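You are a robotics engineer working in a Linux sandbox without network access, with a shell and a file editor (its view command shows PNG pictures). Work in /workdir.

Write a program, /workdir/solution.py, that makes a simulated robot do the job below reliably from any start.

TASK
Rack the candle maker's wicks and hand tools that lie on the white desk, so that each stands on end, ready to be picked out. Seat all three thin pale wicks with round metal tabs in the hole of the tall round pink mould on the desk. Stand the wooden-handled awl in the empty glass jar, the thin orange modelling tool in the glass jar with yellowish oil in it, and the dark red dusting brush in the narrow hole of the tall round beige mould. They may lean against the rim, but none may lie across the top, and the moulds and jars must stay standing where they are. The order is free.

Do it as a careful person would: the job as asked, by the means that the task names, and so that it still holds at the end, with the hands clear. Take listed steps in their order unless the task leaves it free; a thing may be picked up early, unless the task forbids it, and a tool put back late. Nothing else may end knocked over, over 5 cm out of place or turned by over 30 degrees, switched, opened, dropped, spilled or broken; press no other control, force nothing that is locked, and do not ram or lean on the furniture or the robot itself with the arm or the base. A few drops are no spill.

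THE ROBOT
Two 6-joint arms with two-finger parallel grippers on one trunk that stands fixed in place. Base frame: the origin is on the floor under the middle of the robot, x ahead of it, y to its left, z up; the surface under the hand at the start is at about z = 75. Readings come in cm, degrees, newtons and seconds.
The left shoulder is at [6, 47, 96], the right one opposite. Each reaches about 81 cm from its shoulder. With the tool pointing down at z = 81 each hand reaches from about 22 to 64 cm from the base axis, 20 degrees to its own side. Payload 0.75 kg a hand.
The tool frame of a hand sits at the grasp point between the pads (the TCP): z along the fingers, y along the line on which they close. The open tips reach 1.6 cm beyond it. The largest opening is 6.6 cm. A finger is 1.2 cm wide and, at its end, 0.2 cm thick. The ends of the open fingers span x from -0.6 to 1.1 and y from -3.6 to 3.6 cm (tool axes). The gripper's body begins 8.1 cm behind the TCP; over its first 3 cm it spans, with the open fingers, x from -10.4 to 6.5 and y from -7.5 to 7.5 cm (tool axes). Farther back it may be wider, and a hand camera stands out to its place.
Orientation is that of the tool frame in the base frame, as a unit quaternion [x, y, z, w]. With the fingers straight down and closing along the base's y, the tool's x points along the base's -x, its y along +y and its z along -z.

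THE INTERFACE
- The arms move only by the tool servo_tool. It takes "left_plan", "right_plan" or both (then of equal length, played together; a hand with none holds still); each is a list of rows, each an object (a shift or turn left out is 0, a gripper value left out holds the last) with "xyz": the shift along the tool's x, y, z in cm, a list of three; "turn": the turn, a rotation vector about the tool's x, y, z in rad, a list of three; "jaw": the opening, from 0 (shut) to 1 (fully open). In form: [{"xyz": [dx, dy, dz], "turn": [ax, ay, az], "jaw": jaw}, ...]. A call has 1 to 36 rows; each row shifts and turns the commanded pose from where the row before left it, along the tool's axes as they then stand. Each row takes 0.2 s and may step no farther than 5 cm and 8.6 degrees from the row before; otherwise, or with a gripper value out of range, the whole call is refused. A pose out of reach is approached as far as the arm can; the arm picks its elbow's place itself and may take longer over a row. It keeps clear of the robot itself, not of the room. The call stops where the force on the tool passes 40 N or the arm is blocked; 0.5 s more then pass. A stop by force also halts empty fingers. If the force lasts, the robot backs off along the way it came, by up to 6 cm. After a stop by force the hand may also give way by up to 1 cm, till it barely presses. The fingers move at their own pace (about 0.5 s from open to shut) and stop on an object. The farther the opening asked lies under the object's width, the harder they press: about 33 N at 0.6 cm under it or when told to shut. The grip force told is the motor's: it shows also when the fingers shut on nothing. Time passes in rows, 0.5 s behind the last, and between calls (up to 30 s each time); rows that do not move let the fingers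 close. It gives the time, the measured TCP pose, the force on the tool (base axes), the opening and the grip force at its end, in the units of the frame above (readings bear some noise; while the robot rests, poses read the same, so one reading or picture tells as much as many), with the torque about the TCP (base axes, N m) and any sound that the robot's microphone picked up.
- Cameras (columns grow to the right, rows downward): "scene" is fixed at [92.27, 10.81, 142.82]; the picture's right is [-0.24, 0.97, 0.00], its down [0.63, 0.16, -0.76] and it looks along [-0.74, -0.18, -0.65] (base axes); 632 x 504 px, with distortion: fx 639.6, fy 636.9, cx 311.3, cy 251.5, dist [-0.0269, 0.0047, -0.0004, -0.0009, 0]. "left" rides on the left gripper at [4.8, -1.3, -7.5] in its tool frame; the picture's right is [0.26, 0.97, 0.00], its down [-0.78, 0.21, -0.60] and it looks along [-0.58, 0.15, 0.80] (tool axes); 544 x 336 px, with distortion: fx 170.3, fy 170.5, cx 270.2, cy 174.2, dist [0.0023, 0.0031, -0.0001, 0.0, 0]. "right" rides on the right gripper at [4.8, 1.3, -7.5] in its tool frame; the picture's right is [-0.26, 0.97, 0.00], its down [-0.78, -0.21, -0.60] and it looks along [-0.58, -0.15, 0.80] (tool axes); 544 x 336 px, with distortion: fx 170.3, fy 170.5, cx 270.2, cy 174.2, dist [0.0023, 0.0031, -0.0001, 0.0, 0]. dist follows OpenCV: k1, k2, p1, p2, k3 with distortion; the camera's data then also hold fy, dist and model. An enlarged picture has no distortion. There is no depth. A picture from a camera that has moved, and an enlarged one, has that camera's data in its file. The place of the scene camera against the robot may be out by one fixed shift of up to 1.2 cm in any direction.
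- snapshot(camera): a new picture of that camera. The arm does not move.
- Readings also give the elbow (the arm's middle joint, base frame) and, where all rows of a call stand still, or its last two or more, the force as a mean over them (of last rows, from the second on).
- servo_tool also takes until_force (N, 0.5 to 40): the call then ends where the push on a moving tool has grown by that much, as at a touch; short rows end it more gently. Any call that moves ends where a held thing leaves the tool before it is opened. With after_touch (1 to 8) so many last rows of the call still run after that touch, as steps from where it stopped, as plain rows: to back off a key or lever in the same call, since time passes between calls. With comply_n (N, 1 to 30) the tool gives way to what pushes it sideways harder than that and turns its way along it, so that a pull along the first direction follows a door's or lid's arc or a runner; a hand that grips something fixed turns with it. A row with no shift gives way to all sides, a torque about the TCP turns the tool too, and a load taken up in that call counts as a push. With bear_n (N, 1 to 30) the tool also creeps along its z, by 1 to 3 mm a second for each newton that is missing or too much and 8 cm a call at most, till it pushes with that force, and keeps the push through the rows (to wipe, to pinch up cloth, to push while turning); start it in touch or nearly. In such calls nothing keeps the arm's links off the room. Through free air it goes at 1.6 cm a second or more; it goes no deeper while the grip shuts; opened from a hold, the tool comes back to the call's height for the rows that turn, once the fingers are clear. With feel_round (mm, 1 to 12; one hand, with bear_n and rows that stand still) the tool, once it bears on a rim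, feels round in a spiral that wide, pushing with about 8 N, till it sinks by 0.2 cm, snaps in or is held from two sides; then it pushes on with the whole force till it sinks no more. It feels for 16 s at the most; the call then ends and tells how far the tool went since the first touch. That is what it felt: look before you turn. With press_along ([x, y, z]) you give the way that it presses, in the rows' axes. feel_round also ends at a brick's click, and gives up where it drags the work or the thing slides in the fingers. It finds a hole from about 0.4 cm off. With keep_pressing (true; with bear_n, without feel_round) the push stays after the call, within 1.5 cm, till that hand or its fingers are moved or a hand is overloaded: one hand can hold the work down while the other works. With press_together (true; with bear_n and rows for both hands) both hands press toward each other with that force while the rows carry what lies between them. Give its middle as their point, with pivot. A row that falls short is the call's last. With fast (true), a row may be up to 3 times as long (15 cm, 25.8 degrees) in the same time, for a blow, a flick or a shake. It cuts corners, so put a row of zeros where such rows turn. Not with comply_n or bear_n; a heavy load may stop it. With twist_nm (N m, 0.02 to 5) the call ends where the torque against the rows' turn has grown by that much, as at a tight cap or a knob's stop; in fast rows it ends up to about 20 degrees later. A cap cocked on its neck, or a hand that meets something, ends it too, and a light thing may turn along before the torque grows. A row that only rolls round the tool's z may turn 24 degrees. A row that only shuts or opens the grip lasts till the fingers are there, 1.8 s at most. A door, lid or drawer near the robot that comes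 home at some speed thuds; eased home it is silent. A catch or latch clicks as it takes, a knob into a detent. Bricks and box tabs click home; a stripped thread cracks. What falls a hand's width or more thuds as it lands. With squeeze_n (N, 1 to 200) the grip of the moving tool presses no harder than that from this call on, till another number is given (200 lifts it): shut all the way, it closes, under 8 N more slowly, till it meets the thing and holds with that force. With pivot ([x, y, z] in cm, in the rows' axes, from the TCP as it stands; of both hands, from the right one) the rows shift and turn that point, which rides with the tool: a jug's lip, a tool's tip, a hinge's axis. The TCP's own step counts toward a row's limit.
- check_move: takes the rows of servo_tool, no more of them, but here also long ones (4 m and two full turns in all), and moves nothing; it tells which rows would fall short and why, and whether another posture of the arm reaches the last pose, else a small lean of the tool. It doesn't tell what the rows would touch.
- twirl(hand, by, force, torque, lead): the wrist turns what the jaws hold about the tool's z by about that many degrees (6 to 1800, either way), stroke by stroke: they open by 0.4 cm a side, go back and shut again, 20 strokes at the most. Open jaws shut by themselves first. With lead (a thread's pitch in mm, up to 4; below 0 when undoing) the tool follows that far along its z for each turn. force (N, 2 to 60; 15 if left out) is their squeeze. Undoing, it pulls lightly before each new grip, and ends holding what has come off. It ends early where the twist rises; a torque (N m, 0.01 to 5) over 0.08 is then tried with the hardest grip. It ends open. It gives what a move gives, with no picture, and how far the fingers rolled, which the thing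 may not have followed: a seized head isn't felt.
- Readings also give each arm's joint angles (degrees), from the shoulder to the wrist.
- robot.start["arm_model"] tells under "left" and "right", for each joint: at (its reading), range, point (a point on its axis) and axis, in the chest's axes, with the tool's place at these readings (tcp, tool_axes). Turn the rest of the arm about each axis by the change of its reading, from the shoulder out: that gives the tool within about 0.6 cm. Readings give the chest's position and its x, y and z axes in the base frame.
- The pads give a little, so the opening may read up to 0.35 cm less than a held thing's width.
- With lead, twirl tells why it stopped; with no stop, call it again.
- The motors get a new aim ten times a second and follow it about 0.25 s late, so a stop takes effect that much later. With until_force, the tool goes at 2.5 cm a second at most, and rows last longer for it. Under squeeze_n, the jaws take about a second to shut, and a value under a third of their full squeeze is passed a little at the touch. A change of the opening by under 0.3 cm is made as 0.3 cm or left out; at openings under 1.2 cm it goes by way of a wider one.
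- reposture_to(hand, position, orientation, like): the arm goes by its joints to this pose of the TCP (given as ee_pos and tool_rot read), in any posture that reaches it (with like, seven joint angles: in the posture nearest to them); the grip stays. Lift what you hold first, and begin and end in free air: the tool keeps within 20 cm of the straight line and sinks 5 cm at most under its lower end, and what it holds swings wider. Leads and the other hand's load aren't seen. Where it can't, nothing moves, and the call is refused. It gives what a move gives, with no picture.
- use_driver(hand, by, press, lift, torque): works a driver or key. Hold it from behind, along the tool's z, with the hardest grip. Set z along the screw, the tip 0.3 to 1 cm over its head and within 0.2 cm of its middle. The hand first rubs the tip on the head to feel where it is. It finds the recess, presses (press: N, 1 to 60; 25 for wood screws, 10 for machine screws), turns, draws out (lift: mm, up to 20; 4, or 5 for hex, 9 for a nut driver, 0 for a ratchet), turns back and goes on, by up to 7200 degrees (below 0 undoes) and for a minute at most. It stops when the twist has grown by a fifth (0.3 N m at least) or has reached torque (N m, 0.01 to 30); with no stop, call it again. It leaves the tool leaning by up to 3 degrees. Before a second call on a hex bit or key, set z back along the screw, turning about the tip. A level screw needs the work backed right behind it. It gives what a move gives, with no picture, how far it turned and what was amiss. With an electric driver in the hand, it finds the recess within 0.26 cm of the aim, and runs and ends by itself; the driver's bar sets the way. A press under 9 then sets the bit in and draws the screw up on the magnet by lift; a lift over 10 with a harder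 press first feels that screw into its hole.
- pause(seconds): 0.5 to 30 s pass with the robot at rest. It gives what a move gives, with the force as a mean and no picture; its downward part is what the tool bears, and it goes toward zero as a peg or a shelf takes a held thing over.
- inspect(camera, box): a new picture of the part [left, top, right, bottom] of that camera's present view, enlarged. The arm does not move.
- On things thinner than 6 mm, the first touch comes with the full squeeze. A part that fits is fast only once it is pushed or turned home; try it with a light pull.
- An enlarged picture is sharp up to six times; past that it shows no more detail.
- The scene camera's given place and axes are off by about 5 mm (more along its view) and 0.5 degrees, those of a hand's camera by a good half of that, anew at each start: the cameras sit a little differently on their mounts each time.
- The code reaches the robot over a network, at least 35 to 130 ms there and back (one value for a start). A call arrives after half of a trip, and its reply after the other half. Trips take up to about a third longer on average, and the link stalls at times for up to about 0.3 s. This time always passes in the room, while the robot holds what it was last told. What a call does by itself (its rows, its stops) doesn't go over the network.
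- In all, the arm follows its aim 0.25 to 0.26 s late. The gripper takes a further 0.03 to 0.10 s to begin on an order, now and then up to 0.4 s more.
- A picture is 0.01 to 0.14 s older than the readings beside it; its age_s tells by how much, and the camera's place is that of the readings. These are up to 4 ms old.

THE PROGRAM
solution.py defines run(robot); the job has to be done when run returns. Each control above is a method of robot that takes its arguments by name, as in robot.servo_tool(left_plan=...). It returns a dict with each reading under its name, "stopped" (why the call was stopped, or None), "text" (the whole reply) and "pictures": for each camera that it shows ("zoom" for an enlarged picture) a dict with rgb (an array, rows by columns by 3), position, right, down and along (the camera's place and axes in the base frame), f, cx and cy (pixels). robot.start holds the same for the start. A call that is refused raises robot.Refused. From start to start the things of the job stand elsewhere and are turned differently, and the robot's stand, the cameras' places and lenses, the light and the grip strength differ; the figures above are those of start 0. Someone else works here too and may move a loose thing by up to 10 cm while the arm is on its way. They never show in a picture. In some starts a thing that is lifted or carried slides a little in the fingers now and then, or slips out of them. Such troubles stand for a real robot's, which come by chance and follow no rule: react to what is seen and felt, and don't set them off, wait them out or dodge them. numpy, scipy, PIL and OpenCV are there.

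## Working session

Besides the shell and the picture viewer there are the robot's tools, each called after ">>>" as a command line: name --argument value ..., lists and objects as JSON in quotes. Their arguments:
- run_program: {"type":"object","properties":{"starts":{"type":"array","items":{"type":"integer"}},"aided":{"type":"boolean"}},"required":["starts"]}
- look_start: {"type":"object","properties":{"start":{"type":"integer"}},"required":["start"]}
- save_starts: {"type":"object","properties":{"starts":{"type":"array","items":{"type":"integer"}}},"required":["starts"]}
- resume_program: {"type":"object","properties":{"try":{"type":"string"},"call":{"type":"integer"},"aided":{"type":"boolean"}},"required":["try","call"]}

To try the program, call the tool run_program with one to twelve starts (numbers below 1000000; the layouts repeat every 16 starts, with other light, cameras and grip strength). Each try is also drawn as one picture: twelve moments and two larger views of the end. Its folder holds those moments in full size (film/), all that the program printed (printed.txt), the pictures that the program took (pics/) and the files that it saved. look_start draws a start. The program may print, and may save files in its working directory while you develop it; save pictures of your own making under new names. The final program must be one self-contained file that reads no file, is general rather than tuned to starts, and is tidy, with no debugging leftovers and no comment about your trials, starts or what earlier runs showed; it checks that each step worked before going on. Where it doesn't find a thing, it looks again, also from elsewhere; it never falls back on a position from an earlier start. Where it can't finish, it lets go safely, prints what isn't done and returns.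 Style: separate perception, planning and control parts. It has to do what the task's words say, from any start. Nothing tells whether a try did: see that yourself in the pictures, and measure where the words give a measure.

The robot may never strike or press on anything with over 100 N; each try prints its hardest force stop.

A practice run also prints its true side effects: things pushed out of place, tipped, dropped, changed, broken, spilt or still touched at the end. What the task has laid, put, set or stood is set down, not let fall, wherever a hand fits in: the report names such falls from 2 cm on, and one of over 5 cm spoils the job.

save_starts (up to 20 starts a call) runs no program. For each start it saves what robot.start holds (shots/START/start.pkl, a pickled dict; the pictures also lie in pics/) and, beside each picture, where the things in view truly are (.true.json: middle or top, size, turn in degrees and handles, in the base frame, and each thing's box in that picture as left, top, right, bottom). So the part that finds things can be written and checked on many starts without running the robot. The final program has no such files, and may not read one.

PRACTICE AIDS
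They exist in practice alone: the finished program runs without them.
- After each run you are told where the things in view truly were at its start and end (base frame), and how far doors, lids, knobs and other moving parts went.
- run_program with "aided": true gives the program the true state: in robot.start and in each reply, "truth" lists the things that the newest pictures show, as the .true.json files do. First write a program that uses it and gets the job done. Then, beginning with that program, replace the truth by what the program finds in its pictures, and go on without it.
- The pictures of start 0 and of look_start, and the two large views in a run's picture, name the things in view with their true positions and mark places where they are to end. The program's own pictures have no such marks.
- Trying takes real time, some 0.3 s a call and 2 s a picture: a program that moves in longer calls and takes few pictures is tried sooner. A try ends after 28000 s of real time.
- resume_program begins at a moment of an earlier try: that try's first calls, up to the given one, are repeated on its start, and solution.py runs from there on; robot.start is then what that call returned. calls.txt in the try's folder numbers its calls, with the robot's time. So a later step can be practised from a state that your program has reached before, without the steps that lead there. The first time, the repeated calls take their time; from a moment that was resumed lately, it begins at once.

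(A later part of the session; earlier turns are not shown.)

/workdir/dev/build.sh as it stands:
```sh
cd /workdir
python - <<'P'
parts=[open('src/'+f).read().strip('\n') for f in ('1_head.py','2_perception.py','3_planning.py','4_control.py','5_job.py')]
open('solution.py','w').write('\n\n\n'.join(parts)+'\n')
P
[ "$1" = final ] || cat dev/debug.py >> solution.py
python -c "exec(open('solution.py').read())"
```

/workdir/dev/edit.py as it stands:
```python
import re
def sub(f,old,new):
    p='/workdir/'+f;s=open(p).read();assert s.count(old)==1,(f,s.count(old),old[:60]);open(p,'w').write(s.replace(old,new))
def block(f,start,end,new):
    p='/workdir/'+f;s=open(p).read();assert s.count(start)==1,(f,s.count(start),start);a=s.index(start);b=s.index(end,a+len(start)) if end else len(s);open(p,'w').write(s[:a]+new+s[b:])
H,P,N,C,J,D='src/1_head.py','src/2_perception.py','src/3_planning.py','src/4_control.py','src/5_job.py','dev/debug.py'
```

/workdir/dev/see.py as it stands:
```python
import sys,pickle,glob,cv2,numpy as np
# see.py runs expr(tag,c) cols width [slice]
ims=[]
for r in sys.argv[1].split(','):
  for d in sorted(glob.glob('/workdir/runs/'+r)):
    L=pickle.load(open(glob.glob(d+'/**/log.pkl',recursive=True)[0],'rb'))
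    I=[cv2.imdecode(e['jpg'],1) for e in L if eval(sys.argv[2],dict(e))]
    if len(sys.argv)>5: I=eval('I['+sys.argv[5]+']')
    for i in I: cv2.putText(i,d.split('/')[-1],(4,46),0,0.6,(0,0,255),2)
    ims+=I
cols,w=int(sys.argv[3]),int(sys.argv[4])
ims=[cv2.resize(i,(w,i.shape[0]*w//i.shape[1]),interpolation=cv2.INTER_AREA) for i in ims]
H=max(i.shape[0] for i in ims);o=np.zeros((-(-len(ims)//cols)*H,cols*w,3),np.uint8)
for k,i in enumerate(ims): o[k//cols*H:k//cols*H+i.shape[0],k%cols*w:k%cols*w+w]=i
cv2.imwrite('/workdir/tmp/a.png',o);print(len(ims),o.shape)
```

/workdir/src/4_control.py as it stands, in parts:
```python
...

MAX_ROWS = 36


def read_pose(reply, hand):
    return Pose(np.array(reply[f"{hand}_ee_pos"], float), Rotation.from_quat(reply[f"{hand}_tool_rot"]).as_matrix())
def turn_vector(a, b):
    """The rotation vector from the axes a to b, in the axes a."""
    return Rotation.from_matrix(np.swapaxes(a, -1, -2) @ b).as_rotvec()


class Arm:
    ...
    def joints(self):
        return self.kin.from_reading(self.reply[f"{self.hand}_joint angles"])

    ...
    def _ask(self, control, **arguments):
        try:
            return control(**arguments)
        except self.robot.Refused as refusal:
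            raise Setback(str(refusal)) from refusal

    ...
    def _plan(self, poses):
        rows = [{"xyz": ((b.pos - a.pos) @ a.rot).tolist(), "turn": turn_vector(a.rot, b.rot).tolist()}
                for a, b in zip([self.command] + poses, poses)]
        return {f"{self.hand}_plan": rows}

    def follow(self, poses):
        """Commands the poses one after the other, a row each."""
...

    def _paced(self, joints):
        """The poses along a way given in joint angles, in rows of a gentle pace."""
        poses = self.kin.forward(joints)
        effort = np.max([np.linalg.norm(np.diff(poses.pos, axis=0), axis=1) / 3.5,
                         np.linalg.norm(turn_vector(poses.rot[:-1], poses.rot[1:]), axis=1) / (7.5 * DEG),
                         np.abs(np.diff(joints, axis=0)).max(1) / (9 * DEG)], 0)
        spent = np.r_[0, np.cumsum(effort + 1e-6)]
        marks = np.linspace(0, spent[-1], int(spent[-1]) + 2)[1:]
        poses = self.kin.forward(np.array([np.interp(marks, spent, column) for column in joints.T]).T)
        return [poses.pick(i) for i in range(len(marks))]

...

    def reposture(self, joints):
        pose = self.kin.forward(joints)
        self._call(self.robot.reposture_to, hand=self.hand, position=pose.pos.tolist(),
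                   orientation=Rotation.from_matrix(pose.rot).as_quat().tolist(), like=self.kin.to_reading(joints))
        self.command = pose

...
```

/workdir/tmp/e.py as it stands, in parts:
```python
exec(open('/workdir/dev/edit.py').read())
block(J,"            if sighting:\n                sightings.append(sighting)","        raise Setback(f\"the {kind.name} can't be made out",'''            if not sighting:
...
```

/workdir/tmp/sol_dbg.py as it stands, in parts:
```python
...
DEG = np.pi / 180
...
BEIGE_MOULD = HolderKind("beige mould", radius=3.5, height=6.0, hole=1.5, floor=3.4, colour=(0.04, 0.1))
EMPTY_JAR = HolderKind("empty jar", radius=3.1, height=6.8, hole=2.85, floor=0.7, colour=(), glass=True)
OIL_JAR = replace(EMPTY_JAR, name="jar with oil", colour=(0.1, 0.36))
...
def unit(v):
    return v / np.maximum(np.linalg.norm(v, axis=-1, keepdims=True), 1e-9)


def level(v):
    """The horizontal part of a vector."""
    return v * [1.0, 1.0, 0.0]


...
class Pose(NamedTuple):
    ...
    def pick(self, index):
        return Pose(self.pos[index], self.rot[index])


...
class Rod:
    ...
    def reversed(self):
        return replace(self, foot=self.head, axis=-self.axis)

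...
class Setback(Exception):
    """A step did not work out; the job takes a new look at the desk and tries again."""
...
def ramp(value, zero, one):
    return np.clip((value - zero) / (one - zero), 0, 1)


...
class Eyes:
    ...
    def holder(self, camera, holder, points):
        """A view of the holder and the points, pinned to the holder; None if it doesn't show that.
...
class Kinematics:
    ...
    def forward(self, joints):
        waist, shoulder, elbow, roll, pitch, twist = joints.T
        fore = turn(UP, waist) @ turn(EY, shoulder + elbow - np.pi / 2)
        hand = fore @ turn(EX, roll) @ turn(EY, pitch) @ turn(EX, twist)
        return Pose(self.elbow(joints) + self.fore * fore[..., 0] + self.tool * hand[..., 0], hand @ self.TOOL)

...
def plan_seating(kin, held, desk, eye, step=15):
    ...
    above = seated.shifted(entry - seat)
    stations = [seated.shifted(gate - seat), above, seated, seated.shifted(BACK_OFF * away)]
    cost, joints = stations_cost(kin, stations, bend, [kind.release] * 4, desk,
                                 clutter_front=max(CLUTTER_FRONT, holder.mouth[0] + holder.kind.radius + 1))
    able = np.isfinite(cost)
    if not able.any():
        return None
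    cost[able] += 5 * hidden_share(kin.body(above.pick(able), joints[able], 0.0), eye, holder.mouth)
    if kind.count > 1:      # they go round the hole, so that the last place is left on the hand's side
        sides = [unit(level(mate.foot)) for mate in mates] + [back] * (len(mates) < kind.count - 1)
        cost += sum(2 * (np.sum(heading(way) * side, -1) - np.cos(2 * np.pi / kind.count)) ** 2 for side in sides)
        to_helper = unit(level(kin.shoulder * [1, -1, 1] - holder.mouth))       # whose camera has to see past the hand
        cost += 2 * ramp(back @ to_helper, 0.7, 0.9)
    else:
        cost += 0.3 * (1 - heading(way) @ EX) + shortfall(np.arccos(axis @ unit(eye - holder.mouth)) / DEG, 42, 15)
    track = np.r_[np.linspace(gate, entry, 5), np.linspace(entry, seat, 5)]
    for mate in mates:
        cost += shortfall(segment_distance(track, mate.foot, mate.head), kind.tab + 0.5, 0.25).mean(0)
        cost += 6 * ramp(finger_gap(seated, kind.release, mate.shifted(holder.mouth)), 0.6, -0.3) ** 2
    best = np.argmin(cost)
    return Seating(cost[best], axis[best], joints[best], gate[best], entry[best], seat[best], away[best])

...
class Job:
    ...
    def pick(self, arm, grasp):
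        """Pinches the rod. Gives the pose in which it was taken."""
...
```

>>> resume_program --try "057_start703" --call 267 --aided true

```text
start 703: the program ran to its end; ended at 203 s after 2 calls; force stops 0; side effects: modelling tool is still touched; picture: runs/059_start703/film.png
truly, at the start (base frame, cm): tabbed wick middle [27.0, 20.0, 75.3], turned -90.0 degrees; tall pink tulip mould middle [49.0, 23.5, 78.0], turned 70.0 degrees; tabbed wick middle [37.0, 12.0, 75.4], turned -90.0 degrees; tabbed wick middle [27.0, 28.0, 75.3], turned -90.0 degrees; wooden awl middle [26.5, 2.6, 75.7], turned -98.0 degrees; empty candle jar middle [54.2, 1.9, 78.4], turned -90.0 degrees; orange modelling tool middle [44.8, -7.7, 75.5], turned -7.0 degrees; empty candle jar middle [54.3, 11.8, 78.4], turned -82.0 degrees; dusting brush middle [37.1, -35.9, 75.6], turned -70.0 degrees; tall rosebud mould middle [50.1, -15.1, 78.0], turned 106.0 degrees; warming plate middle [68.8, 26.3, 80.4], turned -88.0 degrees
truly, at the end (base frame, cm): tabbed wick middle [48.3, 24.1, 82.0], turned 167.0 degrees; tall pink tulip mould middle [49.0, 23.5, 78.0], turned 70.0 degrees; tabbed wick middle [49.4, 23.1, 82.0], turned -136.0 degrees; tabbed wick middle [27.0, 28.0, 75.3], turned -90.0 degrees; wooden awl middle [26.5, 2.6, 75.7], turned -98.0 degrees; empty candle jar middle [54.2, 1.9, 78.4], turned -90.0 degrees; orange modelling tool middle [55.8, 13.0, 83.0], turned -154.0 degrees; empty candle jar middle [53.2, 11.5, 78.4], turned -83.0 degrees; dusting brush middle [37.1, -35.9, 75.6], turned -70.0 degrees; tall rosebud mould middle [50.1, -15.1, 78.0], turned 106.0 degrees; warming plate middle [68.8, 26.3, 80.4], turned -88.0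 degrees; fan button middle [70.4, 4.1, 77.9], slid to -0.0 (shut 0.0, open 0.2); blue hand fan middle [72.5, 4.7, 76.8], turned -74.0 degrees; fan rotor middle [77.3, 6.1, 76.8], turned to 0.0 degrees (shut 0.0, open 360.0); warming plate cord middle [59.9, -24.0, 75.7]; grey petal veiner middle [70.4, 48.5, 76.4], turned -83.0 degrees
truly, parts that move: fan button slides from 0 (shut) to 2 (open) mm: -0 at the start, -0 to -0 on the way, -0 at the end; fan rotor turns from 0 (shut) to 360 (open) degrees: 0 at the start, 0 to 0 on the way, 0 at the end
empty candle jar [54.2, 1.9, 78.4] 0 [75.0, 81.8]
orange modelling tool [55.8, 13.0, 83.0] 58 [75.4, 90.5]
empty candle jar [53.2, 11.5, 78.4] 0 [75.0, 81.8]
```

```bash
cd /workdir; python - <<'E'
import glob,re,numpy as np,collections
Z=collections.defaultdict(list);F=collections.defaultdict(list)
for f in sorted(glob.glob('runs/*/out.txt')):
    k=None;last=None;fine=False
    for l in open(f):
        m=re.search(r'RACK (\w+)',l)
        if m: k=m[1];fine=False;last=None
        if 'measured fine' in l:
            fine=True;m=re.search(r'ERR \[(.*?)\]',l);last=float(m[1].split()[2]) if m else None
        m=re.search(r'feel (\w+) \[(.*?)\]',l)
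        if m and fine:
            fine=False
            if last is not None: Z[k].append(last)
            if int(f[5:8])>=29: F[k].append((m[1]=='True',float(m[2].split()[2])))
for k in Z: z=np.array(Z[k]);print(k,len(z),'zerr',np.percentile(z,[0,10,50,90,100]).round(2))
for k in F: a=np.array(F[k]);print(k,len(a),'met %.2f'%a[:,0].mean(),'end',np.percentile(a[a[:,0]==0,1],[0,10,50,90,100]).round(2),'met at',np.percentile(a[a[:,0]==1,1],[0,10,50,90,100]).round(2) if a[:,0].any() else '')
E
```

```text
wick 92 zerr [-1.69 -0.11  0.05  0.2   3.32]
modelling 30 zerr [-0.54 -0.18  0.06  0.33  0.41]
awl 32 zerr [-0.57 -0.22 -0.06  0.21  0.54]
brush 29 zerr [-0.46 -0.28 -0.15  0.05  0.17]
wick 236 met 0.01 end [-0.19 -0.09  0.07  0.21  0.25] met at [0.37 0.63 1.67 2.04 2.13]
modelling 77 met 0.04 end [-0.31 -0.12  0.06  0.22  0.24] met at [0.1  0.12 0.2  0.3  0.33]
awl 77 met 0.04 end [-0.24 -0.14  0.05  0.18  0.25] met at [0.14 0.15 0.17 0.4  0.46]
brush 77 met 0.00 end [-0.3  -0.16  0.05  0.21  0.24] met at 
```

```bash
cd /workdir; python - <<'E'
exec(open('/workdir/dev/edit.py').read())
sub(H,"hole=2.85, floor=0.7","hole=2.85, floor=0.9")
E
awk '$0~"RACK"{p=($0~"RACK brush")} p' runs/057_start704/out.txt | grep -v " nb \|close" | cut -c1-150; python dev/see.py 057_start704 "tag=='nopin' or (tag=='held' and args[0][1]=='brush')" 6 330
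```

```text
 368 c450 RACK brush [ 24.58 -20.06  75.53] 1.8 right [  8.6  -1.   10.  -10. ] [ 47.  10. 124.  19.  49. -60.]
 385 c468   ease 1 7.3 4.5 0.01
 385 c468   feel True [-0.12 -0.14  0.05]
 387 c469   jaws 2.55 -> 0.87
 388 c470   seating 0.0 [ 52.  29. 100. -74.  71. -63.] [-0.2 -0.  -2.6] away [-0.8   0.51  0.33]
 392 c475     held 0.94 [-0.89  0.94 -1.09] pin s 0.93 0.1 r0
 398 c482     held 0.66 [-0.29 -0.06 -0.23] pin l 1.01 1.5 r-2
 398 c482   measured rough [-1.    1.51  2.47] doubt 0.39 mis 0.1 tilt 14.8 
 404 c490     held 0.86 [-0.04 -0.06  0.04] pin s 0.89 0.1 r-0
 404 c494     held 0.67 [-0.36  0.04 -0.2 ] pin l 0.98 0.7 r-4
 412 c501   NOPIN l 0.47 5.5 r3
 423 c509     held 0.80 [-0.47  0.02 -0.48] pin l 0.95 1.0 r-3
Trying again: the brush can't be made out over the beige mould
 434 c523 survey scene p 1.01 [41.9 20.3] b 0.96 [ 47.4 -24.7] j 0.83 [49.7  6.4] e 0.83 [50.7 -6.6] |
 434 c523   seating 0.0 [ 50.  27. 102. 105. -69. 115.] [-0.2 -0.  -2.6] away [-0.8   0.5   0.33]
 443 c526     held 0.70 [ 0.03 -1.03  1.41] pin s 0.94 0.0 r-0
 449 c533     held 0.65 [0.31 0.01 0.16] pin l 0.99 0.5 r-1
 449 c533   measured rough [-0.32 -1.71  4.08] doubt 0.41 mis 0.2 tilt 14.2 
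 455 c540     held 0.83 [ 0.12 -0.14 -0.03] pin s 0.88 0.1 r-0
 455 c544     held 0.55 [-0.29 -0.23 -0.18] pin l 1.00 0.9 r-4
 467 c552     held 0.22 [-0.08  0.08 -0.28] pin l 0.57 4.1 r7
 467 c552     held 0.22 [-0.04  0.16 -0.29] pin l 0.57 4.1 r7
 479 c560     held 0.85 [-0.14 -0.17 -0.36] pin l 0.97 1.9 r2
 479 c560   measured fine [-0.07 -0.88  0.13] doubt 0.35 mis 0.2 tilt 13.7 
 481 c563     held 0.85 [-0.3  -0.09 -0.08] pin s 0.85 0.1 r0
 481 c567     held 0.86 [-0.14 -0.34  0.06] pin l 0.98 2.1 r-2
 493 c575     held 0.31 [-1.2  -0.69 -1.94] pin l 0.62 6.1 r4
 493 c575     held 0.32 [-1.35 -0.69 -2.06] pin l 0.62 6.1 r4
 500 c582     held 0.57 [0.55 0.04 0.21] pin l 1.00 2.0 r-1
Trying again: the brush can't be made out over the beige mould
 510 c596 survey scene p 1.01 [42.4 22.7] b 0.96 [ 47.8 -22.4] j 0.83 [50.2  8.8] e 0.82 [51.2 -4.2] |
 510 c596   seating 0.0 [   6.   28.  107.  -90.  -67. -118.] [-0.2 -0.  -2.6] away [-0.17 -0.93  0.33]
 520 c599     held 0.95 [-0.99  0.27 -0.23] pin s 0.93 0.0 r-0
 525 c606     held 0.72 [0.54 0.81 0.47] pin l 1.01 1.3 r-2
 525 c606   measured rough [-0.8   1.83  3.77] doubt 0.19 mis 0.1 tilt 17.6 
 529 c611     held 0.97 [ 0.04 -0.26 -0.09] pin s 0.89 0.1 r-0
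 529 c615     held 0.73 [0.31 0.29 0.4 ] pin l 0.99 0.8 r0
 529 c615   measured fine [0.25 0.16 0.98] doubt 0.19 mis 0.1 tilt 14.4 
 539 c625   feel False [-0.01  0.05 -0.06]
 541 c626   jaws 0.87 -> 2.58
 554 c637   standing 1/1 views 2 0.74 [-2.6 -2.6  3.9] t37
 556 c648 survey scene p 1.01 [42.5 20.8] b 0.87 [ 48.1 -24.3] j 0.84 [50.3  6.8] e 0.83 [51.3 -6.2] |
 562 c656   standing 3/3 views 2 0.98 [-0.5 -0.8  1.1] t4 0.92 [-0.9  0.5  1. ] t8 0.51 [0.7 0.4 1.1] t3
 571 c666   standing 1/1 views 2 0.99 [ 2.2 -1.3  0.6] t39
 578 c676   standing 1/1 views 2 1.10 [ 0.6 -1.4 -0.5] t36
 584 c686   standing 1/1 views 2 0.82 [-2.5 -2.5  3.9] t37
All wicks and tools stand in their holders.
 587 c688 end; cpu 83
22 (1052, 1980, 3)
```

View /workdir/tmp/a.png

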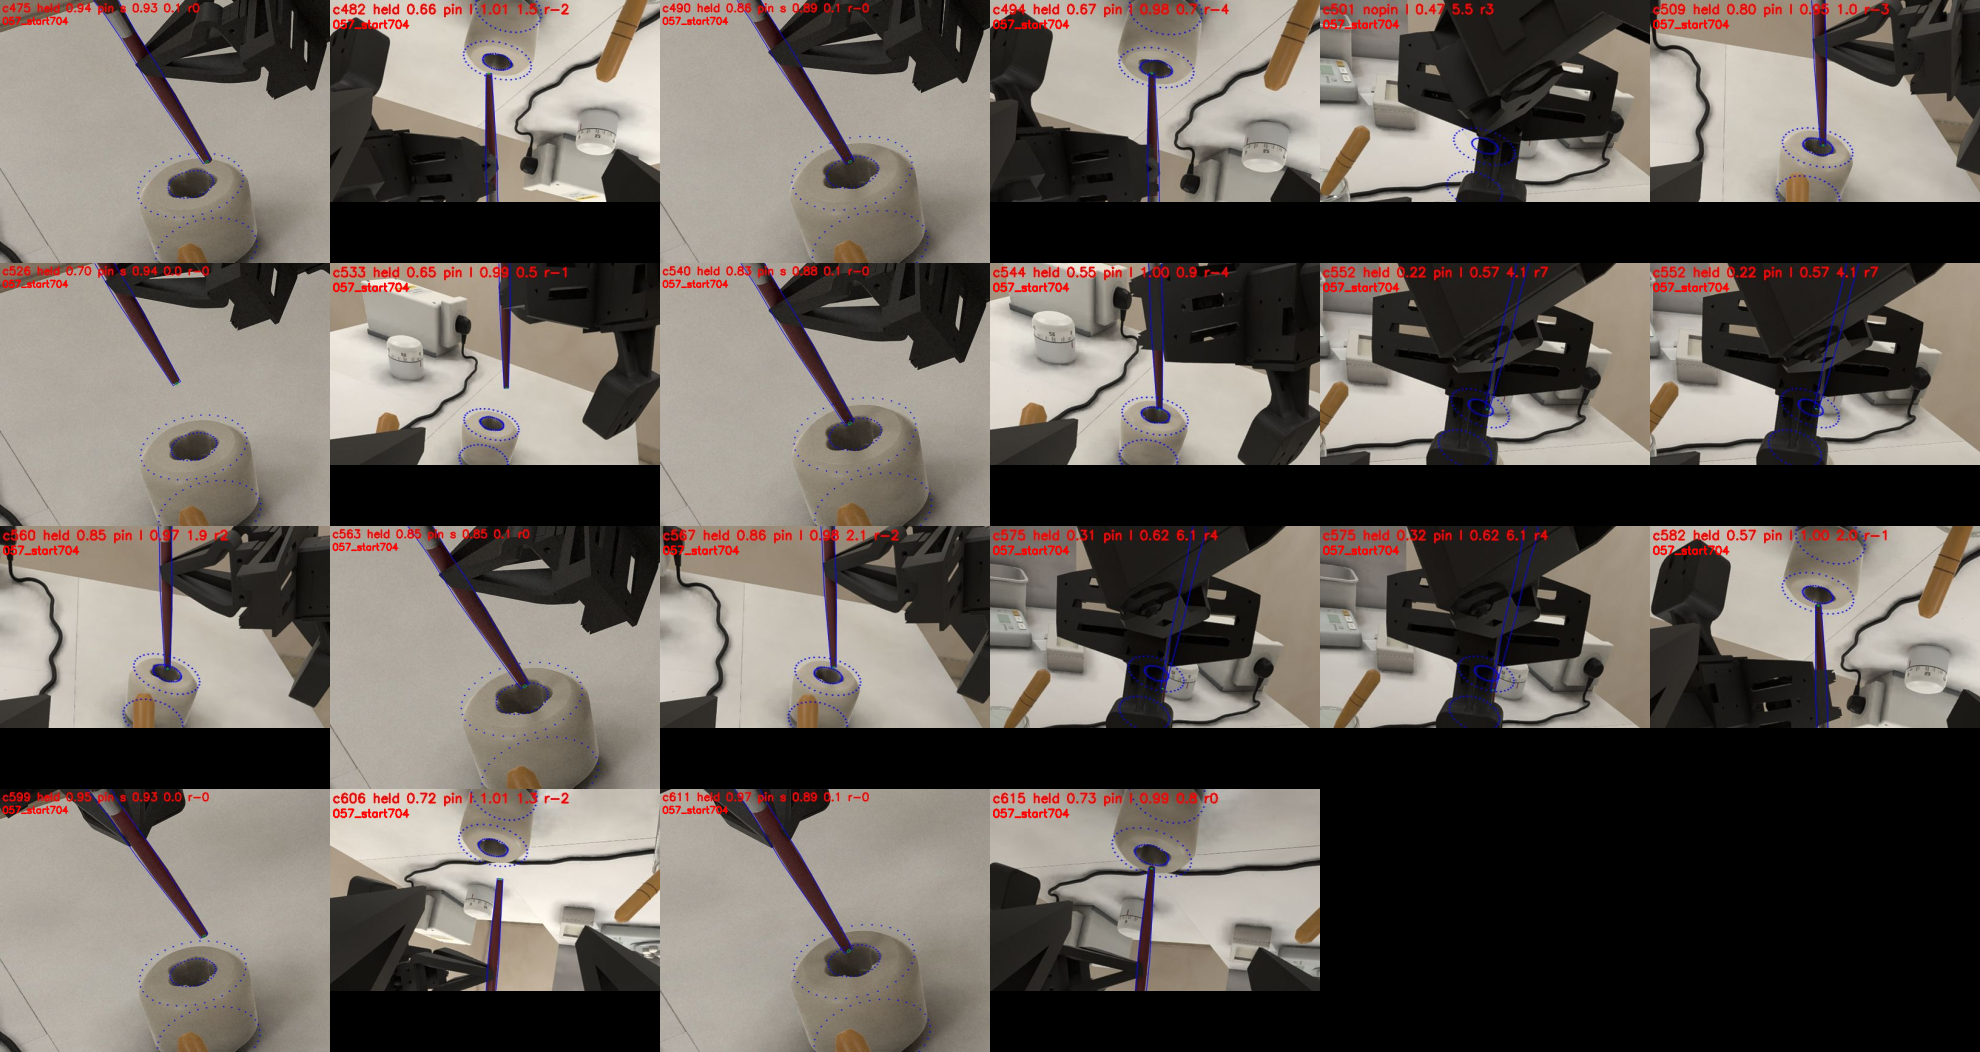

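```bash
cd /workdir; python - <<'E'
exec(open('/workdir/dev/edit.py').read())
sub(N,'''        to_helper = unit(level(kin.shoulder * [1, -1, 1] - holder.mouth))       # whose camera has to see past the hand
        cost += 2 * ramp(back @ to_helper, 0.7, 0.9)
''','')
sub(N,'''    if kind.count > 1:      # they go round''','''    to_helper = unit(level(kin.shoulder * [1, -1, 1] - holder.mouth))       # whose camera has to see past the hand
    cost += 2 * ramp(back @ to_helper, 0.7, 0.9)
    if kind.count > 1:      # they go round''')
E
sh dev/build.sh; for f in $(grep -l OUTOF runs/057_*/out.txt); do echo $f; grep -B2 -A3 "OUTOF" $f | cut -c1-140; done
```

```text
runs/057_start708/out.txt
 363 c425   feel False [-0.03  0.   -0.18]
 364 c426   jaws 1.36 -> 3.2
 368 c429 OUTOFREACH servo_tool [('right hand out of reach, approached as far as the arm can', "row 5 (row 5: the arm can't take that pose f
 369 c430 REPOSTURE
 370 c431 OUTOFREACH servo_tool [('right hand out of reach, approached as far as the arm can', "row 1 (row 1: the arm can't take that pose f
 371 c432 REPOSTURE
 380 c443   standing 1/1 views 2 1.00 [ 0.9  1.6 -0.3] t32
 385 c455 survey scene p 0.93 [47.1 23.1] b 0.93 [ 43.8 -11.9] j 0.81 [49.  12.1] e 0.81 [53.8  2.6] | b 1.09 [ 32. -40.]
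runs/057_start710/out.txt
 319 c374   jaws 3.28 -> 1.36
 321 c375   seating 0.2 [-53.  39.  83. -80. -49.  35.] [-0.8  -1.39 -6.1 ] away [-0.94  0.05  0.33]
 326 c377 OUTOFREACH servo_tool [('left hand out of reach, approached as far as the arm can', "row 17 (row 17: the arm can't take that pose 
 326 c378 REPOSTURE
Trying again: the left arm fell short of its aim
 330 c390 survey scene p 0.95 [53.4 28.8] b 0.92 [ 46.8 -10.1] j 0.81 [54.1 14.4] e 0.88 [53.   2.4] | b 1.05 [ 36. -33.]
runs/057_start711/out.txt
 199 c236   feel False [ 0.09 -0.02 -0.07]
 200 c237   jaws 0.09 -> 0.81
 205 c240 OUTOFREACH servo_tool [('left hand out of reach, approached as far as the arm can', "row 14 (row 14: the arm can't take that pose 
 206 c241 REPOSTURE
 207 c242 OUTOFREACH servo_tool [('left hand out of reach, approached as far as the arm can', "row 1 (row 1: the arm can't take that pose fr
 208 c243 REPOSTURE
 217 c254   standing 3/3 views 2 0.98 [-0.6 -0.6  1.1] t4 0.90 [-0.   0.9  1. ] t9 0.62 [ 0.6 -0.3  1.1] t1
 224 c266 survey scene p 1.02 [43.3 27.9] b 0.96 [48.6 -9.2] j 0.92 [51.7 13.4] e 0.93 [44.8  3.9] | b 1.08 [ 42. -30.] a 1.07 [26. -4.] m 1
```

```bash
cd /workdir; cp -r src src_bak7; python - <<'E'
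exec(open('/workdir/dev/edit.py').read())
block(C,"    def _paced(self, joints):","    def reposture(self, joints):",'''    def _glide(self, joints):
        """Follows a way given in joint angles, in rows of a gentle pace."""
        poses = self.kin.forward(joints)
        effort = np.max([np.linalg.norm(np.diff(poses.pos, axis=0), axis=1) / 3.5,
                         np.linalg.norm(turn_vector(poses.rot[:-1], poses.rot[1:]), axis=1) / (7.5 * DEG),
                         np.abs(np.diff(joints, axis=0)).max(1) / (9 * DEG)], 0)
        spent = np.r_[0, np.cumsum(effort + 1e-6)]
        marks = np.linspace(0, spent[-1], int(spent[-1]) + 2)[1:]
        poses = self.kin.forward(np.array([np.interp(marks, spent, column) for column in joints.T]).T)
        poses = [poses.pick(i) for i in range(len(marks))]
        outline = poses[::-(len(poses) // MAX_ROWS + 1)][::-1]
        if f"{self.hand} hand would fall short" in self._ask(self.robot.check_move, **self._plan(outline)):
            raise Setback(f"the {self.hand} arm can't go that way")
        self.follow(poses)
        if np.abs(self.joints - joints[-1]).max() > 45 * DEG:
            self.reposture(joints[-1])

    def travel(self, joints):
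        """Follows a way given in joint angles. Rows don't tell the arm how to pass through a straight
        wrist, so that stretch is gone by the joints, in short hops."""
        pitch = joints[:, 4] * np.sign(joints[-1, 4])
        first, last = np.sum(pitch < -STRAIGHT_WRIST), np.argmax(pitch >= min(STRAIGHT_WRIST, pitch[-1]))
        if first > 1:
            self._glide(joints[:first])
        for index in reversed(range(last, max(first - 1, 0), -HOP)):
            self.reposture(joints[index])
        if last < len(joints) - 1:
            self._glide(joints[last:])

''')
sub(C,"MAX_ROWS = 36\n","""MAX_ROWS = 36
STRAIGHT_WRIST = 10 * DEG       # the pitch within which the wrist's two rolls are hard to tell apart
HOP = 6                         # the most steps of a way that are gone by the joints at once
""")
E
sh dev/build.sh
```

```text
(no output)
```

>>> run_program --starts '[704,708,710,711,712,713,714,715]'

```text
start 704: the program ran to its end; ended at 450 s after 565 calls; force stops 0; side effects: none; picture: runs/060_start704/film.png
truly, at the start (base frame, cm): tabbed wick middle [27.0, 20.0, 75.3], turned -90.0 degrees; tall pink tulip mould middle [41.8, 21.4, 78.0], turned -148.0 degrees; tabbed wick middle [37.0, 12.0, 75.4], turned -90.0 degrees; tabbed wick middle [27.0, 28.0, 75.3], turned -90.0 degrees; wooden awl middle [24.3, 5.0, 75.7], turned -96.0 degrees; empty candle jar middle [50.3, -5.6, 78.4], turned -169.0 degrees; orange modelling tool middle [34.2, -11.8, 75.5], turned -89.0 degrees; empty candle jar middle [49.4, 7.4, 78.4], turned -178.0 degrees; dusting brush middle [24.8, -21.8, 75.6], turned -86.0 degrees; tall rosebud mould middle [46.7, -23.8, 78.0], turned 87.0 degrees; warming plate cord middle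 [59.9, -24.0, 75.7]; fan button middle [70.4, 4.1, 77.9], slid to -0.0 (shut 0.0, open 0.2)
truly, at the end (base frame, cm): tabbed wick middle [41.6, 20.5, 82.0], turned 48.0 degrees; tall pink tulip mould middle [41.8, 21.4, 78.0], turned -148.0 degrees; tabbed wick middle [42.3, 22.0, 82.0], turned 113.0 degrees; tabbed wick middle [40.1, 22.3, 81.8], turned 60.0 degrees; wooden awl middle [50.6, -7.1, 81.2], turned 93.0 degrees; empty candle jar middle [50.3, -5.6, 78.4], turned -169.0 degrees; orange modelling tool middle [51.7, 5.9, 82.4], turned 148.0 degrees; empty candle jar middle [49.4, 7.4, 78.4], turned -178.0 degrees; dusting brush middle [50.6, -24.7, 84.8], turned -15.0 degrees; tall rosebud mould middle [46.7, -23.8, 78.0], turned 87.0 degrees; warming plate cord middle [59.9, -24.0, 75.7]
truly, parts that move: fan button slides from 0 (shut) to 2 (open) mm: -0 at the start, -0 to -0 on the way, -0 at the end; fan rotor turns from 0 (shut) to 360 (open) degrees: 0 at the start, 0 to 0 on the way, 0 at the end; dial turns from 0 (shut) to 355 (open) degrees: 0 at the start, 0 to 0 on the way, 0 at the end; wick case lid turns from 0 (shut) to 125 (open) degrees: -0 at the start, -0 to -0 on the way, -0 at the end
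All wicks and tools stand in their holders.

start 708: the program ran to its end; ended at 494 s after 573 calls; force stops 0; side effects: none; picture: runs/060_start708/film.png
truly, at the start (base frame, cm): tabbed wick middle [27.0, 20.0, 75.3], turned -90.0 degrees; tall pink tulip mould middle [46.2, 22.1, 78.0], turned -108.0 degrees; tabbed wick middle [37.0, 12.0, 75.4], turned -90.0 degrees; tabbed wick middle [27.0, 28.0, 75.3], turned -90.0 degrees; wooden awl middle [34.8, -1.1, 75.7], turned -46.0 degrees; empty candle jar middle [52.9, 1.8, 78.4], turned -91.0 degrees; orange modelling tool middle [24.3, -22.5, 75.5], turned -98.0 degrees; empty candle jar middle [48.0, 11.1, 78.4], turned 66.0 degrees; dusting brush middle [32.0, -42.9, 75.6], turned -76.0 degrees; tall rosebud mould middle [43.1, -12.7, 78.0], turned -71.0 degrees; warming plate cord middle [59.9, -24.0, 75.7]
truly, at the end (base frame, cm): tabbed wick middle [46.8, 23.8, 82.0], turned 122.0 degrees; tall pink tulip mould middle [46.2, 22.1, 78.0], turned -108.0 degrees; tabbed wick middle [46.8, 21.6, 82.0], turned 141.0 degrees; tabbed wick middle [45.6, 22.0, 82.0], turned 103.0 degrees; wooden awl middle [54.1, 2.6, 81.2], turned -144.0 degrees; empty candle jar middle [52.9, 1.8, 78.4], turned -91.0 degrees; orange modelling tool middle [46.0, 12.9, 82.4], turned -39.0 degrees; empty candle jar middle [48.0, 11.1, 78.4], turned 66.0 degrees; dusting brush middle [39.4, -13.9, 84.9], turned -165.0 degrees; tall rosebud mould middle [43.1, -12.7, 78.0], turned -71.0 degrees
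truly, parts that move: fan button slides from 0 (shut) to 2 (open) mm: -0 at the start, -0 to -0 on the way, -0 at the end; fan rotor turns from 0 (shut) to 360 (open) degrees: 0 at the start, 0 to 0 on the way, 0 at the end; wick case lid turns from 0 (shut) to 125 (open) degrees: -0 at the start, -0 to -0 on the way, -0 at the end; dial turns from 0 (shut) to 355 (open) degrees: 0 at the start, 0 to 0 on the way, 0 at the end
All wicks and tools stand in their holders.

start 710: the program ran to its end; ended at 494 s after 599 calls; force stops 0; side effects: none; picture: runs/060_start710/film.png
truly, at the start (base frame, cm): tabbed wick middle [27.0, 25.0, 75.3], turned -90.0 degrees; tall pink tulip mould middle [52.5, 28.8, 78.0], turned -105.0 degrees; tabbed wick middle [37.0, 17.0, 75.4], turned -90.0 degrees; tabbed wick middle [27.0, 33.0, 75.3], turned -90.0 degrees; wooden awl middle [28.9, 4.5, 75.7], turned 0.0 degrees; empty candle jar middle [52.3, 2.5, 78.4], turned -44.0 degrees; orange modelling tool middle [37.5, -9.2, 75.5], turned -82.0 degrees; empty candle jar middle [53.3, 14.4, 78.4], turned -76.0 degrees; dusting brush middle [35.2, -34.1, 75.6], turned -129.0 degrees; tall rosebud mould middle [46.3, -10.0, 78.0], turned 129.0 degrees
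truly, at the end (base frame, cm): tabbed wick middle [52.1, 29.8, 82.0], turned 58.0 degrees; tall pink tulip mould middle [52.5, 28.8, 78.0], turned -105.0 degrees; tabbed wick middle [52.0, 28.4, 82.0], turned 40.0 degrees; tabbed wick middle [53.2, 28.8, 82.0], turned 87.0 degrees; wooden awl middle [53.4, 3.5, 81.2], turned -128.0 degrees; empty candle jar middle [52.3, 2.5, 78.4], turned -44.0 degrees; orange modelling tool middle [55.7, 15.6, 82.4], turned -153.0 degrees; empty candle jar middle [53.3, 14.4, 78.4], turned -76.0 degrees; dusting brush middle [49.0, -7.0, 84.8], turned 50.0 degrees; tall rosebud mould middle [46.3, -10.0, 78.0], turned 129.0 degrees
truly, parts that move: fan button slides from 0 (shut) to 2 (open) mm: -0 at the start, -0 to -0 on the way, -0 at the end; fan rotor turns from 0 (shut) to 360 (open) degrees: 0 at the start, 0 to 0 on the way, 0 at the end; sprung tweezer leaf turns from 0 (shut) to 6 (open) degrees: -0 at the start, -0 to -0 on the way, -0 at the end; dial turns from 0 (shut) to 355 (open) degrees: 0 at the start, 0 to 0 on the way, 0 at the end; wick case lid turns from 0 (shut) to 125 (open) degrees: -0 at the start, -0 to -0 on the way, -0 at the end
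All wicks and tools stand in their holders.

start 711: the program ran to its end; ended at 478 s after 585 calls; force stops 0; side effects: none; picture: runs/060_start711/film.png
truly, at the start (base frame, cm): tabbed wick middle [27.0, 25.0, 75.3], turned -90.0 degrees; tall pink tulip mould middle [42.8, 28.1, 78.0], turned -115.0 degrees; tabbed wick middle [37.0, 17.0, 75.4], turned -90.0 degrees; tabbed wick middle [27.0, 33.0, 75.3], turned -90.0 degrees; wooden awl middle [24.6, -6.9, 75.7], turned -93.0 degrees; empty candle jar middle [44.0, 4.0, 78.4], turned -90.0 degrees; orange modelling tool middle [36.3, -10.9, 75.5], turned -85.0 degrees; empty candle jar middle [51.2, 13.6, 78.4], turned -160.0 degrees; dusting brush middle [41.4, -32.5, 75.6], turned -86.0 degrees; tall rosebud mould middle [47.6, -9.2, 78.0], turned -177.0 degrees; warming plate cord middle [59.9, -19.0, 75.7]
truly, at the end (base frame, cm): tabbed wick middle [42.3, 27.7, 82.0], turned 123.0 degrees; tall pink tulip mould middle [42.8, 28.1, 78.0], turned -115.0 degrees; tabbed wick middle [43.5, 28.1, 82.0], turned -130.0 degrees; tabbed wick middle [42.1, 29.7, 82.0], turned 103.0 degrees; wooden awl middle [45.8, 3.1, 81.9], turned 154.0 degrees; empty candle jar middle [44.0, 4.0, 78.4], turned -90.0 degrees; orange modelling tool middle [53.5, 12.1, 82.4], turned 148.0 degrees; empty candle jar middle [51.2, 13.6, 78.4], turned -160.0 degrees; dusting brush middle [46.0, -12.8, 84.9], turned -112.0 degrees; tall rosebud mould middle [47.6, -9.2, 78.0], turned -177.0 degrees
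truly, parts that move: fan rotor turns from 0 (shut) to 360 (open) degrees: 0 at the start, 0 to 0 on the way, 0 at the end; fan button slides from 0 (shut) to 2 (open) mm: -0 at the start, -0 to -0 on the way, -0 at the end; dial turns from 0 (shut) to 355 (open) degrees: 0 at the start, 0 to 0 on the way, 0 at the end; wick case lid turns from 0 (shut) to 125 (open) degrees: -0 at the start, -0 to -0 on the way, -0 at the end; top drawer unit drawer slides from 0 (shut) to 535 (open) mm: 0 at the start, 0 to 0 on the way, 0 at the end
All wicks and tools stand in their holders.

start 712: the program ran to its end; ended at 467 s after 585 calls; force stops 0; side effects: none; picture: runs/060_start712/film.png
truly, at the start (base frame, cm): tabbed wick middle [27.0, 25.0, 75.3], turned -90.0 degrees; tall pink tulip mould middle [47.5, 27.8, 78.0], turned -65.0 degrees; tabbed wick middle [37.0, 17.0, 75.4], turned -90.0 degrees; tabbed wick middle [27.0, 33.0, 75.3], turned -90.0 degrees; wooden awl middle [29.5, 6.6, 75.7], turned 162.0 degrees; empty candle jar middle [44.0, 4.0, 78.4], turned -90.0 degrees; orange modelling tool middle [32.1, -8.1, 75.5], turned -104.0 degrees; empty candle jar middle [52.3, 17.2, 78.4], turned 82.0 degrees; dusting brush middle [26.4, -9.3, 75.6], turned 98.0 degrees; tall rosebud mould middle [48.2, -12.0, 78.0], turned -117.0 degrees; warming plate middle [68.8, 31.3, 80.4], turned -88.0 degrees
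truly, at the end (base frame, cm): tabbed wick middle [47.5, 29.6, 82.0], turned 77.0 degrees; tall pink tulip mould middle [47.5, 27.8, 78.0], turned -65.0 degrees; tabbed wick middle [48.2, 27.4, 82.0], turned -174.0 degrees; tabbed wick middle [47.0, 27.7, 82.0], turned 13.0 degrees; wooden awl middle [45.0, 5.1, 81.2], turned -122.0 degrees; empty candle jar middle [44.0, 4.0, 78.4], turned -90.0 degrees; orange modelling tool middle [54.6, 18.6, 82.4], turned -149.0 degrees; empty candle jar middle [52.3, 17.2, 78.4], turned 82.0 degrees; dusting brush middle [44.4, -13.0, 84.8], turned -166.0 degrees; tall rosebud mould middle [48.2, -12.0, 78.0], turned -117.0 degrees
truly, parts that move: fan button slides from 0 (shut) to 2 (open) mm: -0 at the start, -0 to -0 on the way, -0 at the end; fan rotor turns from 0 (shut) to 360 (open) degrees: 0 at the start, 0 to 0 on the way, 0 at the end; wick case lid turns from 0 (shut) to 125 (open) degrees: -0 at the start, -0 to -0 on the way, -0 at the end; dial turns from 0 (shut) to 355 (open) degrees: 0 at the start, 0 to 0 on the way, 0 at the end
All wicks and tools stand in their holders.

start 713: the program ran to its end; ended at 516 s after 683 calls; force stops 0; side effects: none; picture: runs/060_start713/film.png
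truly, at the start (base frame, cm): tabbed wick middle [27.0, 20.0, 75.3], turned -90.0 degrees; tall pink tulip mould middle [40.6, 23.8, 78.0], turned -111.0 degrees; tabbed wick middle [37.0, 12.0, 75.4], turned -90.0 degrees; tabbed wick middle [27.0, 28.0, 75.3], turned -90.0 degrees; wooden awl middle [28.8, 5.8, 75.7], turned -171.0 degrees; empty candle jar middle [44.0, -1.0, 78.4], turned -90.0 degrees; orange modelling tool middle [30.5, -8.0, 75.5], turned -173.0 degrees; empty candle jar middle [51.5, 12.1, 78.4], turned 102.0 degrees; dusting brush middle [35.3, -36.3, 75.6], turned -32.0 degrees; tall rosebud mould middle [50.1, -19.4, 78.0], turned 167.0 degrees; warming plate cord middle [59.9, -24.0, 75.7]; warming plate middle [68.8, 26.3, 80.4], turned -88.0 degrees
truly, at the end (base frame, cm): tabbed wick middle [39.8, 23.7, 82.0], turned -13.0 degrees; tall pink tulip mould middle [40.6, 23.8, 78.0], turned -111.0 degrees; tabbed wick middle [41.3, 23.4, 82.0], turned 175.0 degrees; tabbed wick middle [40.6, 24.7, 82.0], turned 10.0 degrees; wooden awl middle [45.5, -1.3, 81.2], turned 167.0 degrees; empty candle jar middle [44.0, -1.0, 78.4], turned -90.0 degrees; orange modelling tool middle [54.2, 12.1, 82.4], turned -1.0 degrees; empty candle jar middle [51.5, 12.1, 78.4], turned 102.0 degrees; dusting brush middle [50.2, -15.2, 84.8], turned 92.0 degrees; tall rosebud mould middle [50.1, -19.4, 78.0], turned 167.0 degrees; small weighing cup middle [16.5, 67.5, 77.3], turned -90.0 degrees
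truly, parts that move: fan button slides from 0 (shut) to 2 (open) mm: -0 at the start, -0 to -0 on the way, -0 at the end; fan rotor turns from 0 (shut) to 360 (open) degrees: 0 at the start, 0 to 0 on the way, 0 at the end; dial turns from 0 (shut) to 355 (open) degrees: 0 at the start, 0 to 0 on the way, 0 at the end; wick case lid turns from 0 (shut) to 125 (open) degrees: -0 at the start, -0 to -0 on the way, -0 at the end
Trying again: it found no way there; nothing moved
Trying again: the brush does not come to rest over the hole
Trying again: it found no way there; nothing moved
All wicks and tools stand in their holders.

start 714: the program ran to its end; ended at 446 s after 558 calls; force stops 0; side effects: none; picture: runs/060_start714/film.png
truly, at the start (base frame, cm): tabbed wick middle [27.0, 20.0, 75.3], turned -90.0 degrees; tall pink tulip mould middle [54.2, 23.5, 78.0], turned 104.0 degrees; tabbed wick middle [37.0, 12.0, 75.4], turned -90.0 degrees; tabbed wick middle [27.0, 28.0, 75.3], turned -90.0 degrees; wooden awl middle [26.1, -8.1, 75.7], turned -96.0 degrees; empty candle jar middle [44.0, -1.0, 78.4], turned -90.0 degrees; orange modelling tool middle [35.0, -0.3, 75.5], turned 77.0 degrees; empty candle jar middle [51.5, 13.7, 78.4], turned -111.0 degrees; dusting brush middle [40.3, -37.2, 75.6], turned -8.0 degrees; tall rosebud mould middle [52.1, -11.3, 78.0], turned -21.0 degrees; warming plate cord middle [59.9, -24.0, 75.7]
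truly, at the end (base frame, cm): tabbed wick middle [53.8, 24.5, 82.0], turned 132.0 degrees; tall pink tulip mould middle [54.2, 23.5, 78.0], turned 104.0 degrees; tabbed wick middle [54.8, 23.4, 82.0], turned 148.0 degrees; tabbed wick middle [53.6, 23.1, 82.0], turned 169.0 degrees; wooden awl middle [44.7, 0.4, 81.2], turned -99.0 degrees; empty candle jar middle [44.0, -1.0, 78.4], turned -90.0 degrees; orange modelling tool middle [52.5, 16.2, 82.4], turned 65.0 degrees; empty candle jar middle [51.5, 13.7, 78.4], turned -111.0 degrees; dusting brush middle [49.1, -13.7, 85.0], turned -148.0 degrees; tall rosebud mould middle [52.1, -11.3, 78.0], turned -21.0 degrees; small weighing cup middle [16.5, 67.5, 77.3], turned -90.0 degrees; warming plate cord middle [59.9, -24.0, 75.7]
truly, parts that move: fan button slides from 0 (shut) to 2 (open) mm: -0 at the start, -0 to -0 on the way, -0 at the end; fan rotor turns from 0 (shut) to 360 (open) degrees: 0 at the start, 0 to 0 on the way, 0 at the end; dial turns from 0 (shut) to 355 (open) degrees: 0 at the start, 0 to 0 on the way, 0 at the end
All wicks and tools stand in their holders.

start 715: the program ran to its end; ended at 527 s after 633 calls; force stops 0; side effects: none; picture: runs/060_start715/film.png
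truly, at the start (base frame, cm): tabbed wick middle [32.0, 25.0, 75.3], turned -90.0 degrees; tall pink tulip mould middle [54.6, 25.6, 78.0], turned 164.0 degrees; tabbed wick middle [42.0, 17.0, 75.4], turned -90.0 degrees; tabbed wick middle [32.0, 33.0, 75.3], turned -90.0 degrees; wooden awl middle [30.2, -4.2, 75.7], turned -105.0 degrees; empty candle jar middle [47.3, -6.6, 78.4], turned -13.0 degrees; orange modelling tool middle [49.6, 4.0, 75.5], turned 6.0 degrees; empty candle jar middle [50.0, 13.0, 78.4], turned -90.0 degrees; dusting brush middle [39.9, -18.9, 75.6], turned 9.0 degrees; tall rosebud mould middle [55.2, -18.8, 78.0], turned -132.0 degrees
truly, at the end (base frame, cm): tabbed wick middle [55.2, 25.6, 82.0], turned 46.0 degrees; tall pink tulip mould middle [54.6, 25.6, 78.0], turned 164.0 degrees; tabbed wick middle [53.7, 27.1, 82.0], turned -99.0 degrees; tabbed wick middle [53.7, 25.2, 82.0], turned 46.0 degrees; wooden awl middle [48.8, -6.7, 81.2], turned -174.0 degrees; empty candle jar middle [47.3, -6.6, 78.4], turned -13.0 degrees; orange modelling tool middle [52.7, 12.4, 82.4], turned 167.0 degrees; empty candle jar middle [50.0, 13.0, 78.4], turned -90.0 degrees; dusting brush middle [51.3, -18.9, 84.8], turned 178.0 degrees; tall rosebud mould middle [55.2, -18.8, 78.0], turned -132.0 degrees
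truly, parts that move: fan button slides from 0 (shut) to 2 (open) mm: -0 at the start, -0 to -0 on the way, -0 at the end; fan rotor turns from 0 (shut) to 360 (open) degrees: 0 at the start, 0 to 0 on the way, 0 at the end; dial turns from 0 (shut) to 355 (open) degrees: 0 at the start, 0 to 0 on the way, 0 at the end; top drawer unit drawer slides from 0 (shut) to 535 (open) mm: 0 at the start, 0 to 0 on the way, 0 at the end; wick case lid turns from 0 (shut) to 125 (open) degrees: -0 at the start, -0 to -0 on the way, -0 at the end
All wicks and tools stand in their holders.
```

```bash
cd /workdir; grep -c "REPOSTURE" runs/060_*/out.txt; grep -h "OUTOF\|CHECK\|NOWAY" runs/060_*/out.txt | cut -c1-200; grep -v " nb \|close\|ease\|  tab " runs/060_start713/out.txt | awk '$0~"RACK"{p=($0~"RACK brush")} p' | cut -c1-150; grep -ci "refus" runs/060_*/calls.txt
```

```text
runs/060_start704/out.txt:6
runs/060_start708/out.txt:0
runs/060_start710/out.txt:6
runs/060_start711/out.txt:6
runs/060_start712/out.txt:2
runs/060_start713/out.txt:0
runs/060_start714/out.txt:2
runs/060_start715/out.txt:6
 298 c393 RACK brush [ 32.79 -35.89  75.53] 0.5 right [ 8.6  1.  25.   0. ] [ 10.  16. 119.  18.  65.  32.]
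 316 c414   feel True [-0.01 -0.06 -0.21]
 317 c415   jaws 2.6 -> 0.86
 319 c416   seating 0.0 [ 41.  19. 104. -64.  33.  90.] [-0.2 -0.  -2.6] away [-0.94  0.    0.33]
 322 c420     held 0.88 [-0.21 -0.79 -1.49] pin s 0.89 0.1 r0
 327 c427     held 0.67 [ 0.35  0.69 -0.89] pin l 1.00 0.6 r-2
 327 c427   measured rough [-0.33 -1.24  1.8 ] doubt 0.19 mis 0.6 tilt 17.5 
 334 c435     held 0.91 [-0.23 -0.18 -0.58] pin s 0.92 0.1 r0
 334 c439     held 0.67 [ 0.27  0.01 -0.2 ] pin l 1.00 0.6 r-2
 334 c439   measured fine [-0.21 -0.35  0.36] doubt 0.19 mis 0.1 tilt 14.3 
 336 c442     held 0.87 [-0.11  0.24 -0.17] pin s 0.92 0.1 r0
 336 c446     held 0.65 [-0.69  0.02 -2.06] pin l 0.99 1.3 r-1
 336 c446   measured fine [-0.64  0.49 -0.79] doubt 0.18 mis 2.0 tilt 16.2 
 340 c450     held 0.78 [0.23 0.82 0.37] pin s 0.93 0.0 r0
 340 c454     held 0.63 [ 0.19 -1.13  1.8 ] pin l 1.00 1.1 r-3
 340 c454   measured fine [ 0.43 -0.29  2.3 ] doubt 0.19 mis 0.4 tilt 16.2 
Trying again: the brush does not come to rest over the hole
 347 c471 survey scene p 0.96 [41.  25.7] b 0.94 [ 50.5 -18.2] j 0.86 [51.8 13.6] e 0.93 [44.4  0.6] | w 0.77 [27. 30.]
 347 c471   seating 0.0 [ 46.  23.  95. 118. -45. -98.] [-0.2 -0.  -2.6] away [-0.94  0.12  0.33]
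Trying again: it found no way there; nothing moved
 354 c488 survey scene p 0.96 [41.  25.7] b 0.94 [ 50.6 -18.2] j 0.86 [51.8 13.6] e 0.93 [44.4  0.6] | w 0.77 [27. 30.]
 354 c488   seating 0.5 [  23.   18.  104.   69.   35. -109.] [-0.  -0.2 -2.6] away [-0.39 -0.86  0.33]
 361 c491     held 0.48 [1.48 1.17 0.92] pin s 0.97 0.1 r0
 365 c498     held 0.69 [ 0.47 -0.93  1.36] pin l 1.03 1.5 r-2
 365 c498   measured rough [1.25 0.75 4.45] doubt 0.19 mis 0.6 tilt 12.6 
 373 c507     held 0.50 [ 0.02 -0.09 -0.09] pin s 0.87 0.0 r0
 373 c511     held 0.87 [ 0.32 -0.42 -0.2 ] pin l 0.99 0.5 r-5
 373 c511   measured fine [-0.04 -0.39  0.58] doubt 0.18 mis 0.4 tilt 13.0 
 376 c514     held 0.52 [-0.07  0.13  0.15] pin s 0.87 0.0 r0
 376 c518     held 0.86 [ 0.32 -0.1  -0.24] pin l 1.02 1.1 r-2
 376 c518   measured fine [-0.    0.17  0.75] doubt 0.18 mis 0.1 tilt 14.6 
 388 c531   feel False [ 0.03  0.03 -0.02]
 389 c532   jaws 0.86 -> 2.57
 403 c543   standing 1/1 views 2 0.86 [-0.   4.3  3.2] t45
 409 c557 survey scene p 0.96 [40.  25.7] b 0.88 [ 49.5 -18.2] j 0.86 [50.9 13.6] e 0.92 [43.4  0.5] | w 0.77 [26. 30.]
runs/060_start704/calls.txt:0
runs/060_start708/calls.txt:0
runs/060_start710/calls.txt:0
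runs/060_start711/calls.txt:0
runs/060_start712/calls.txt:0
runs/060_start713/calls.txt:0
runs/060_start714/calls.txt:0
runs/060_start715/calls.txt:0
```

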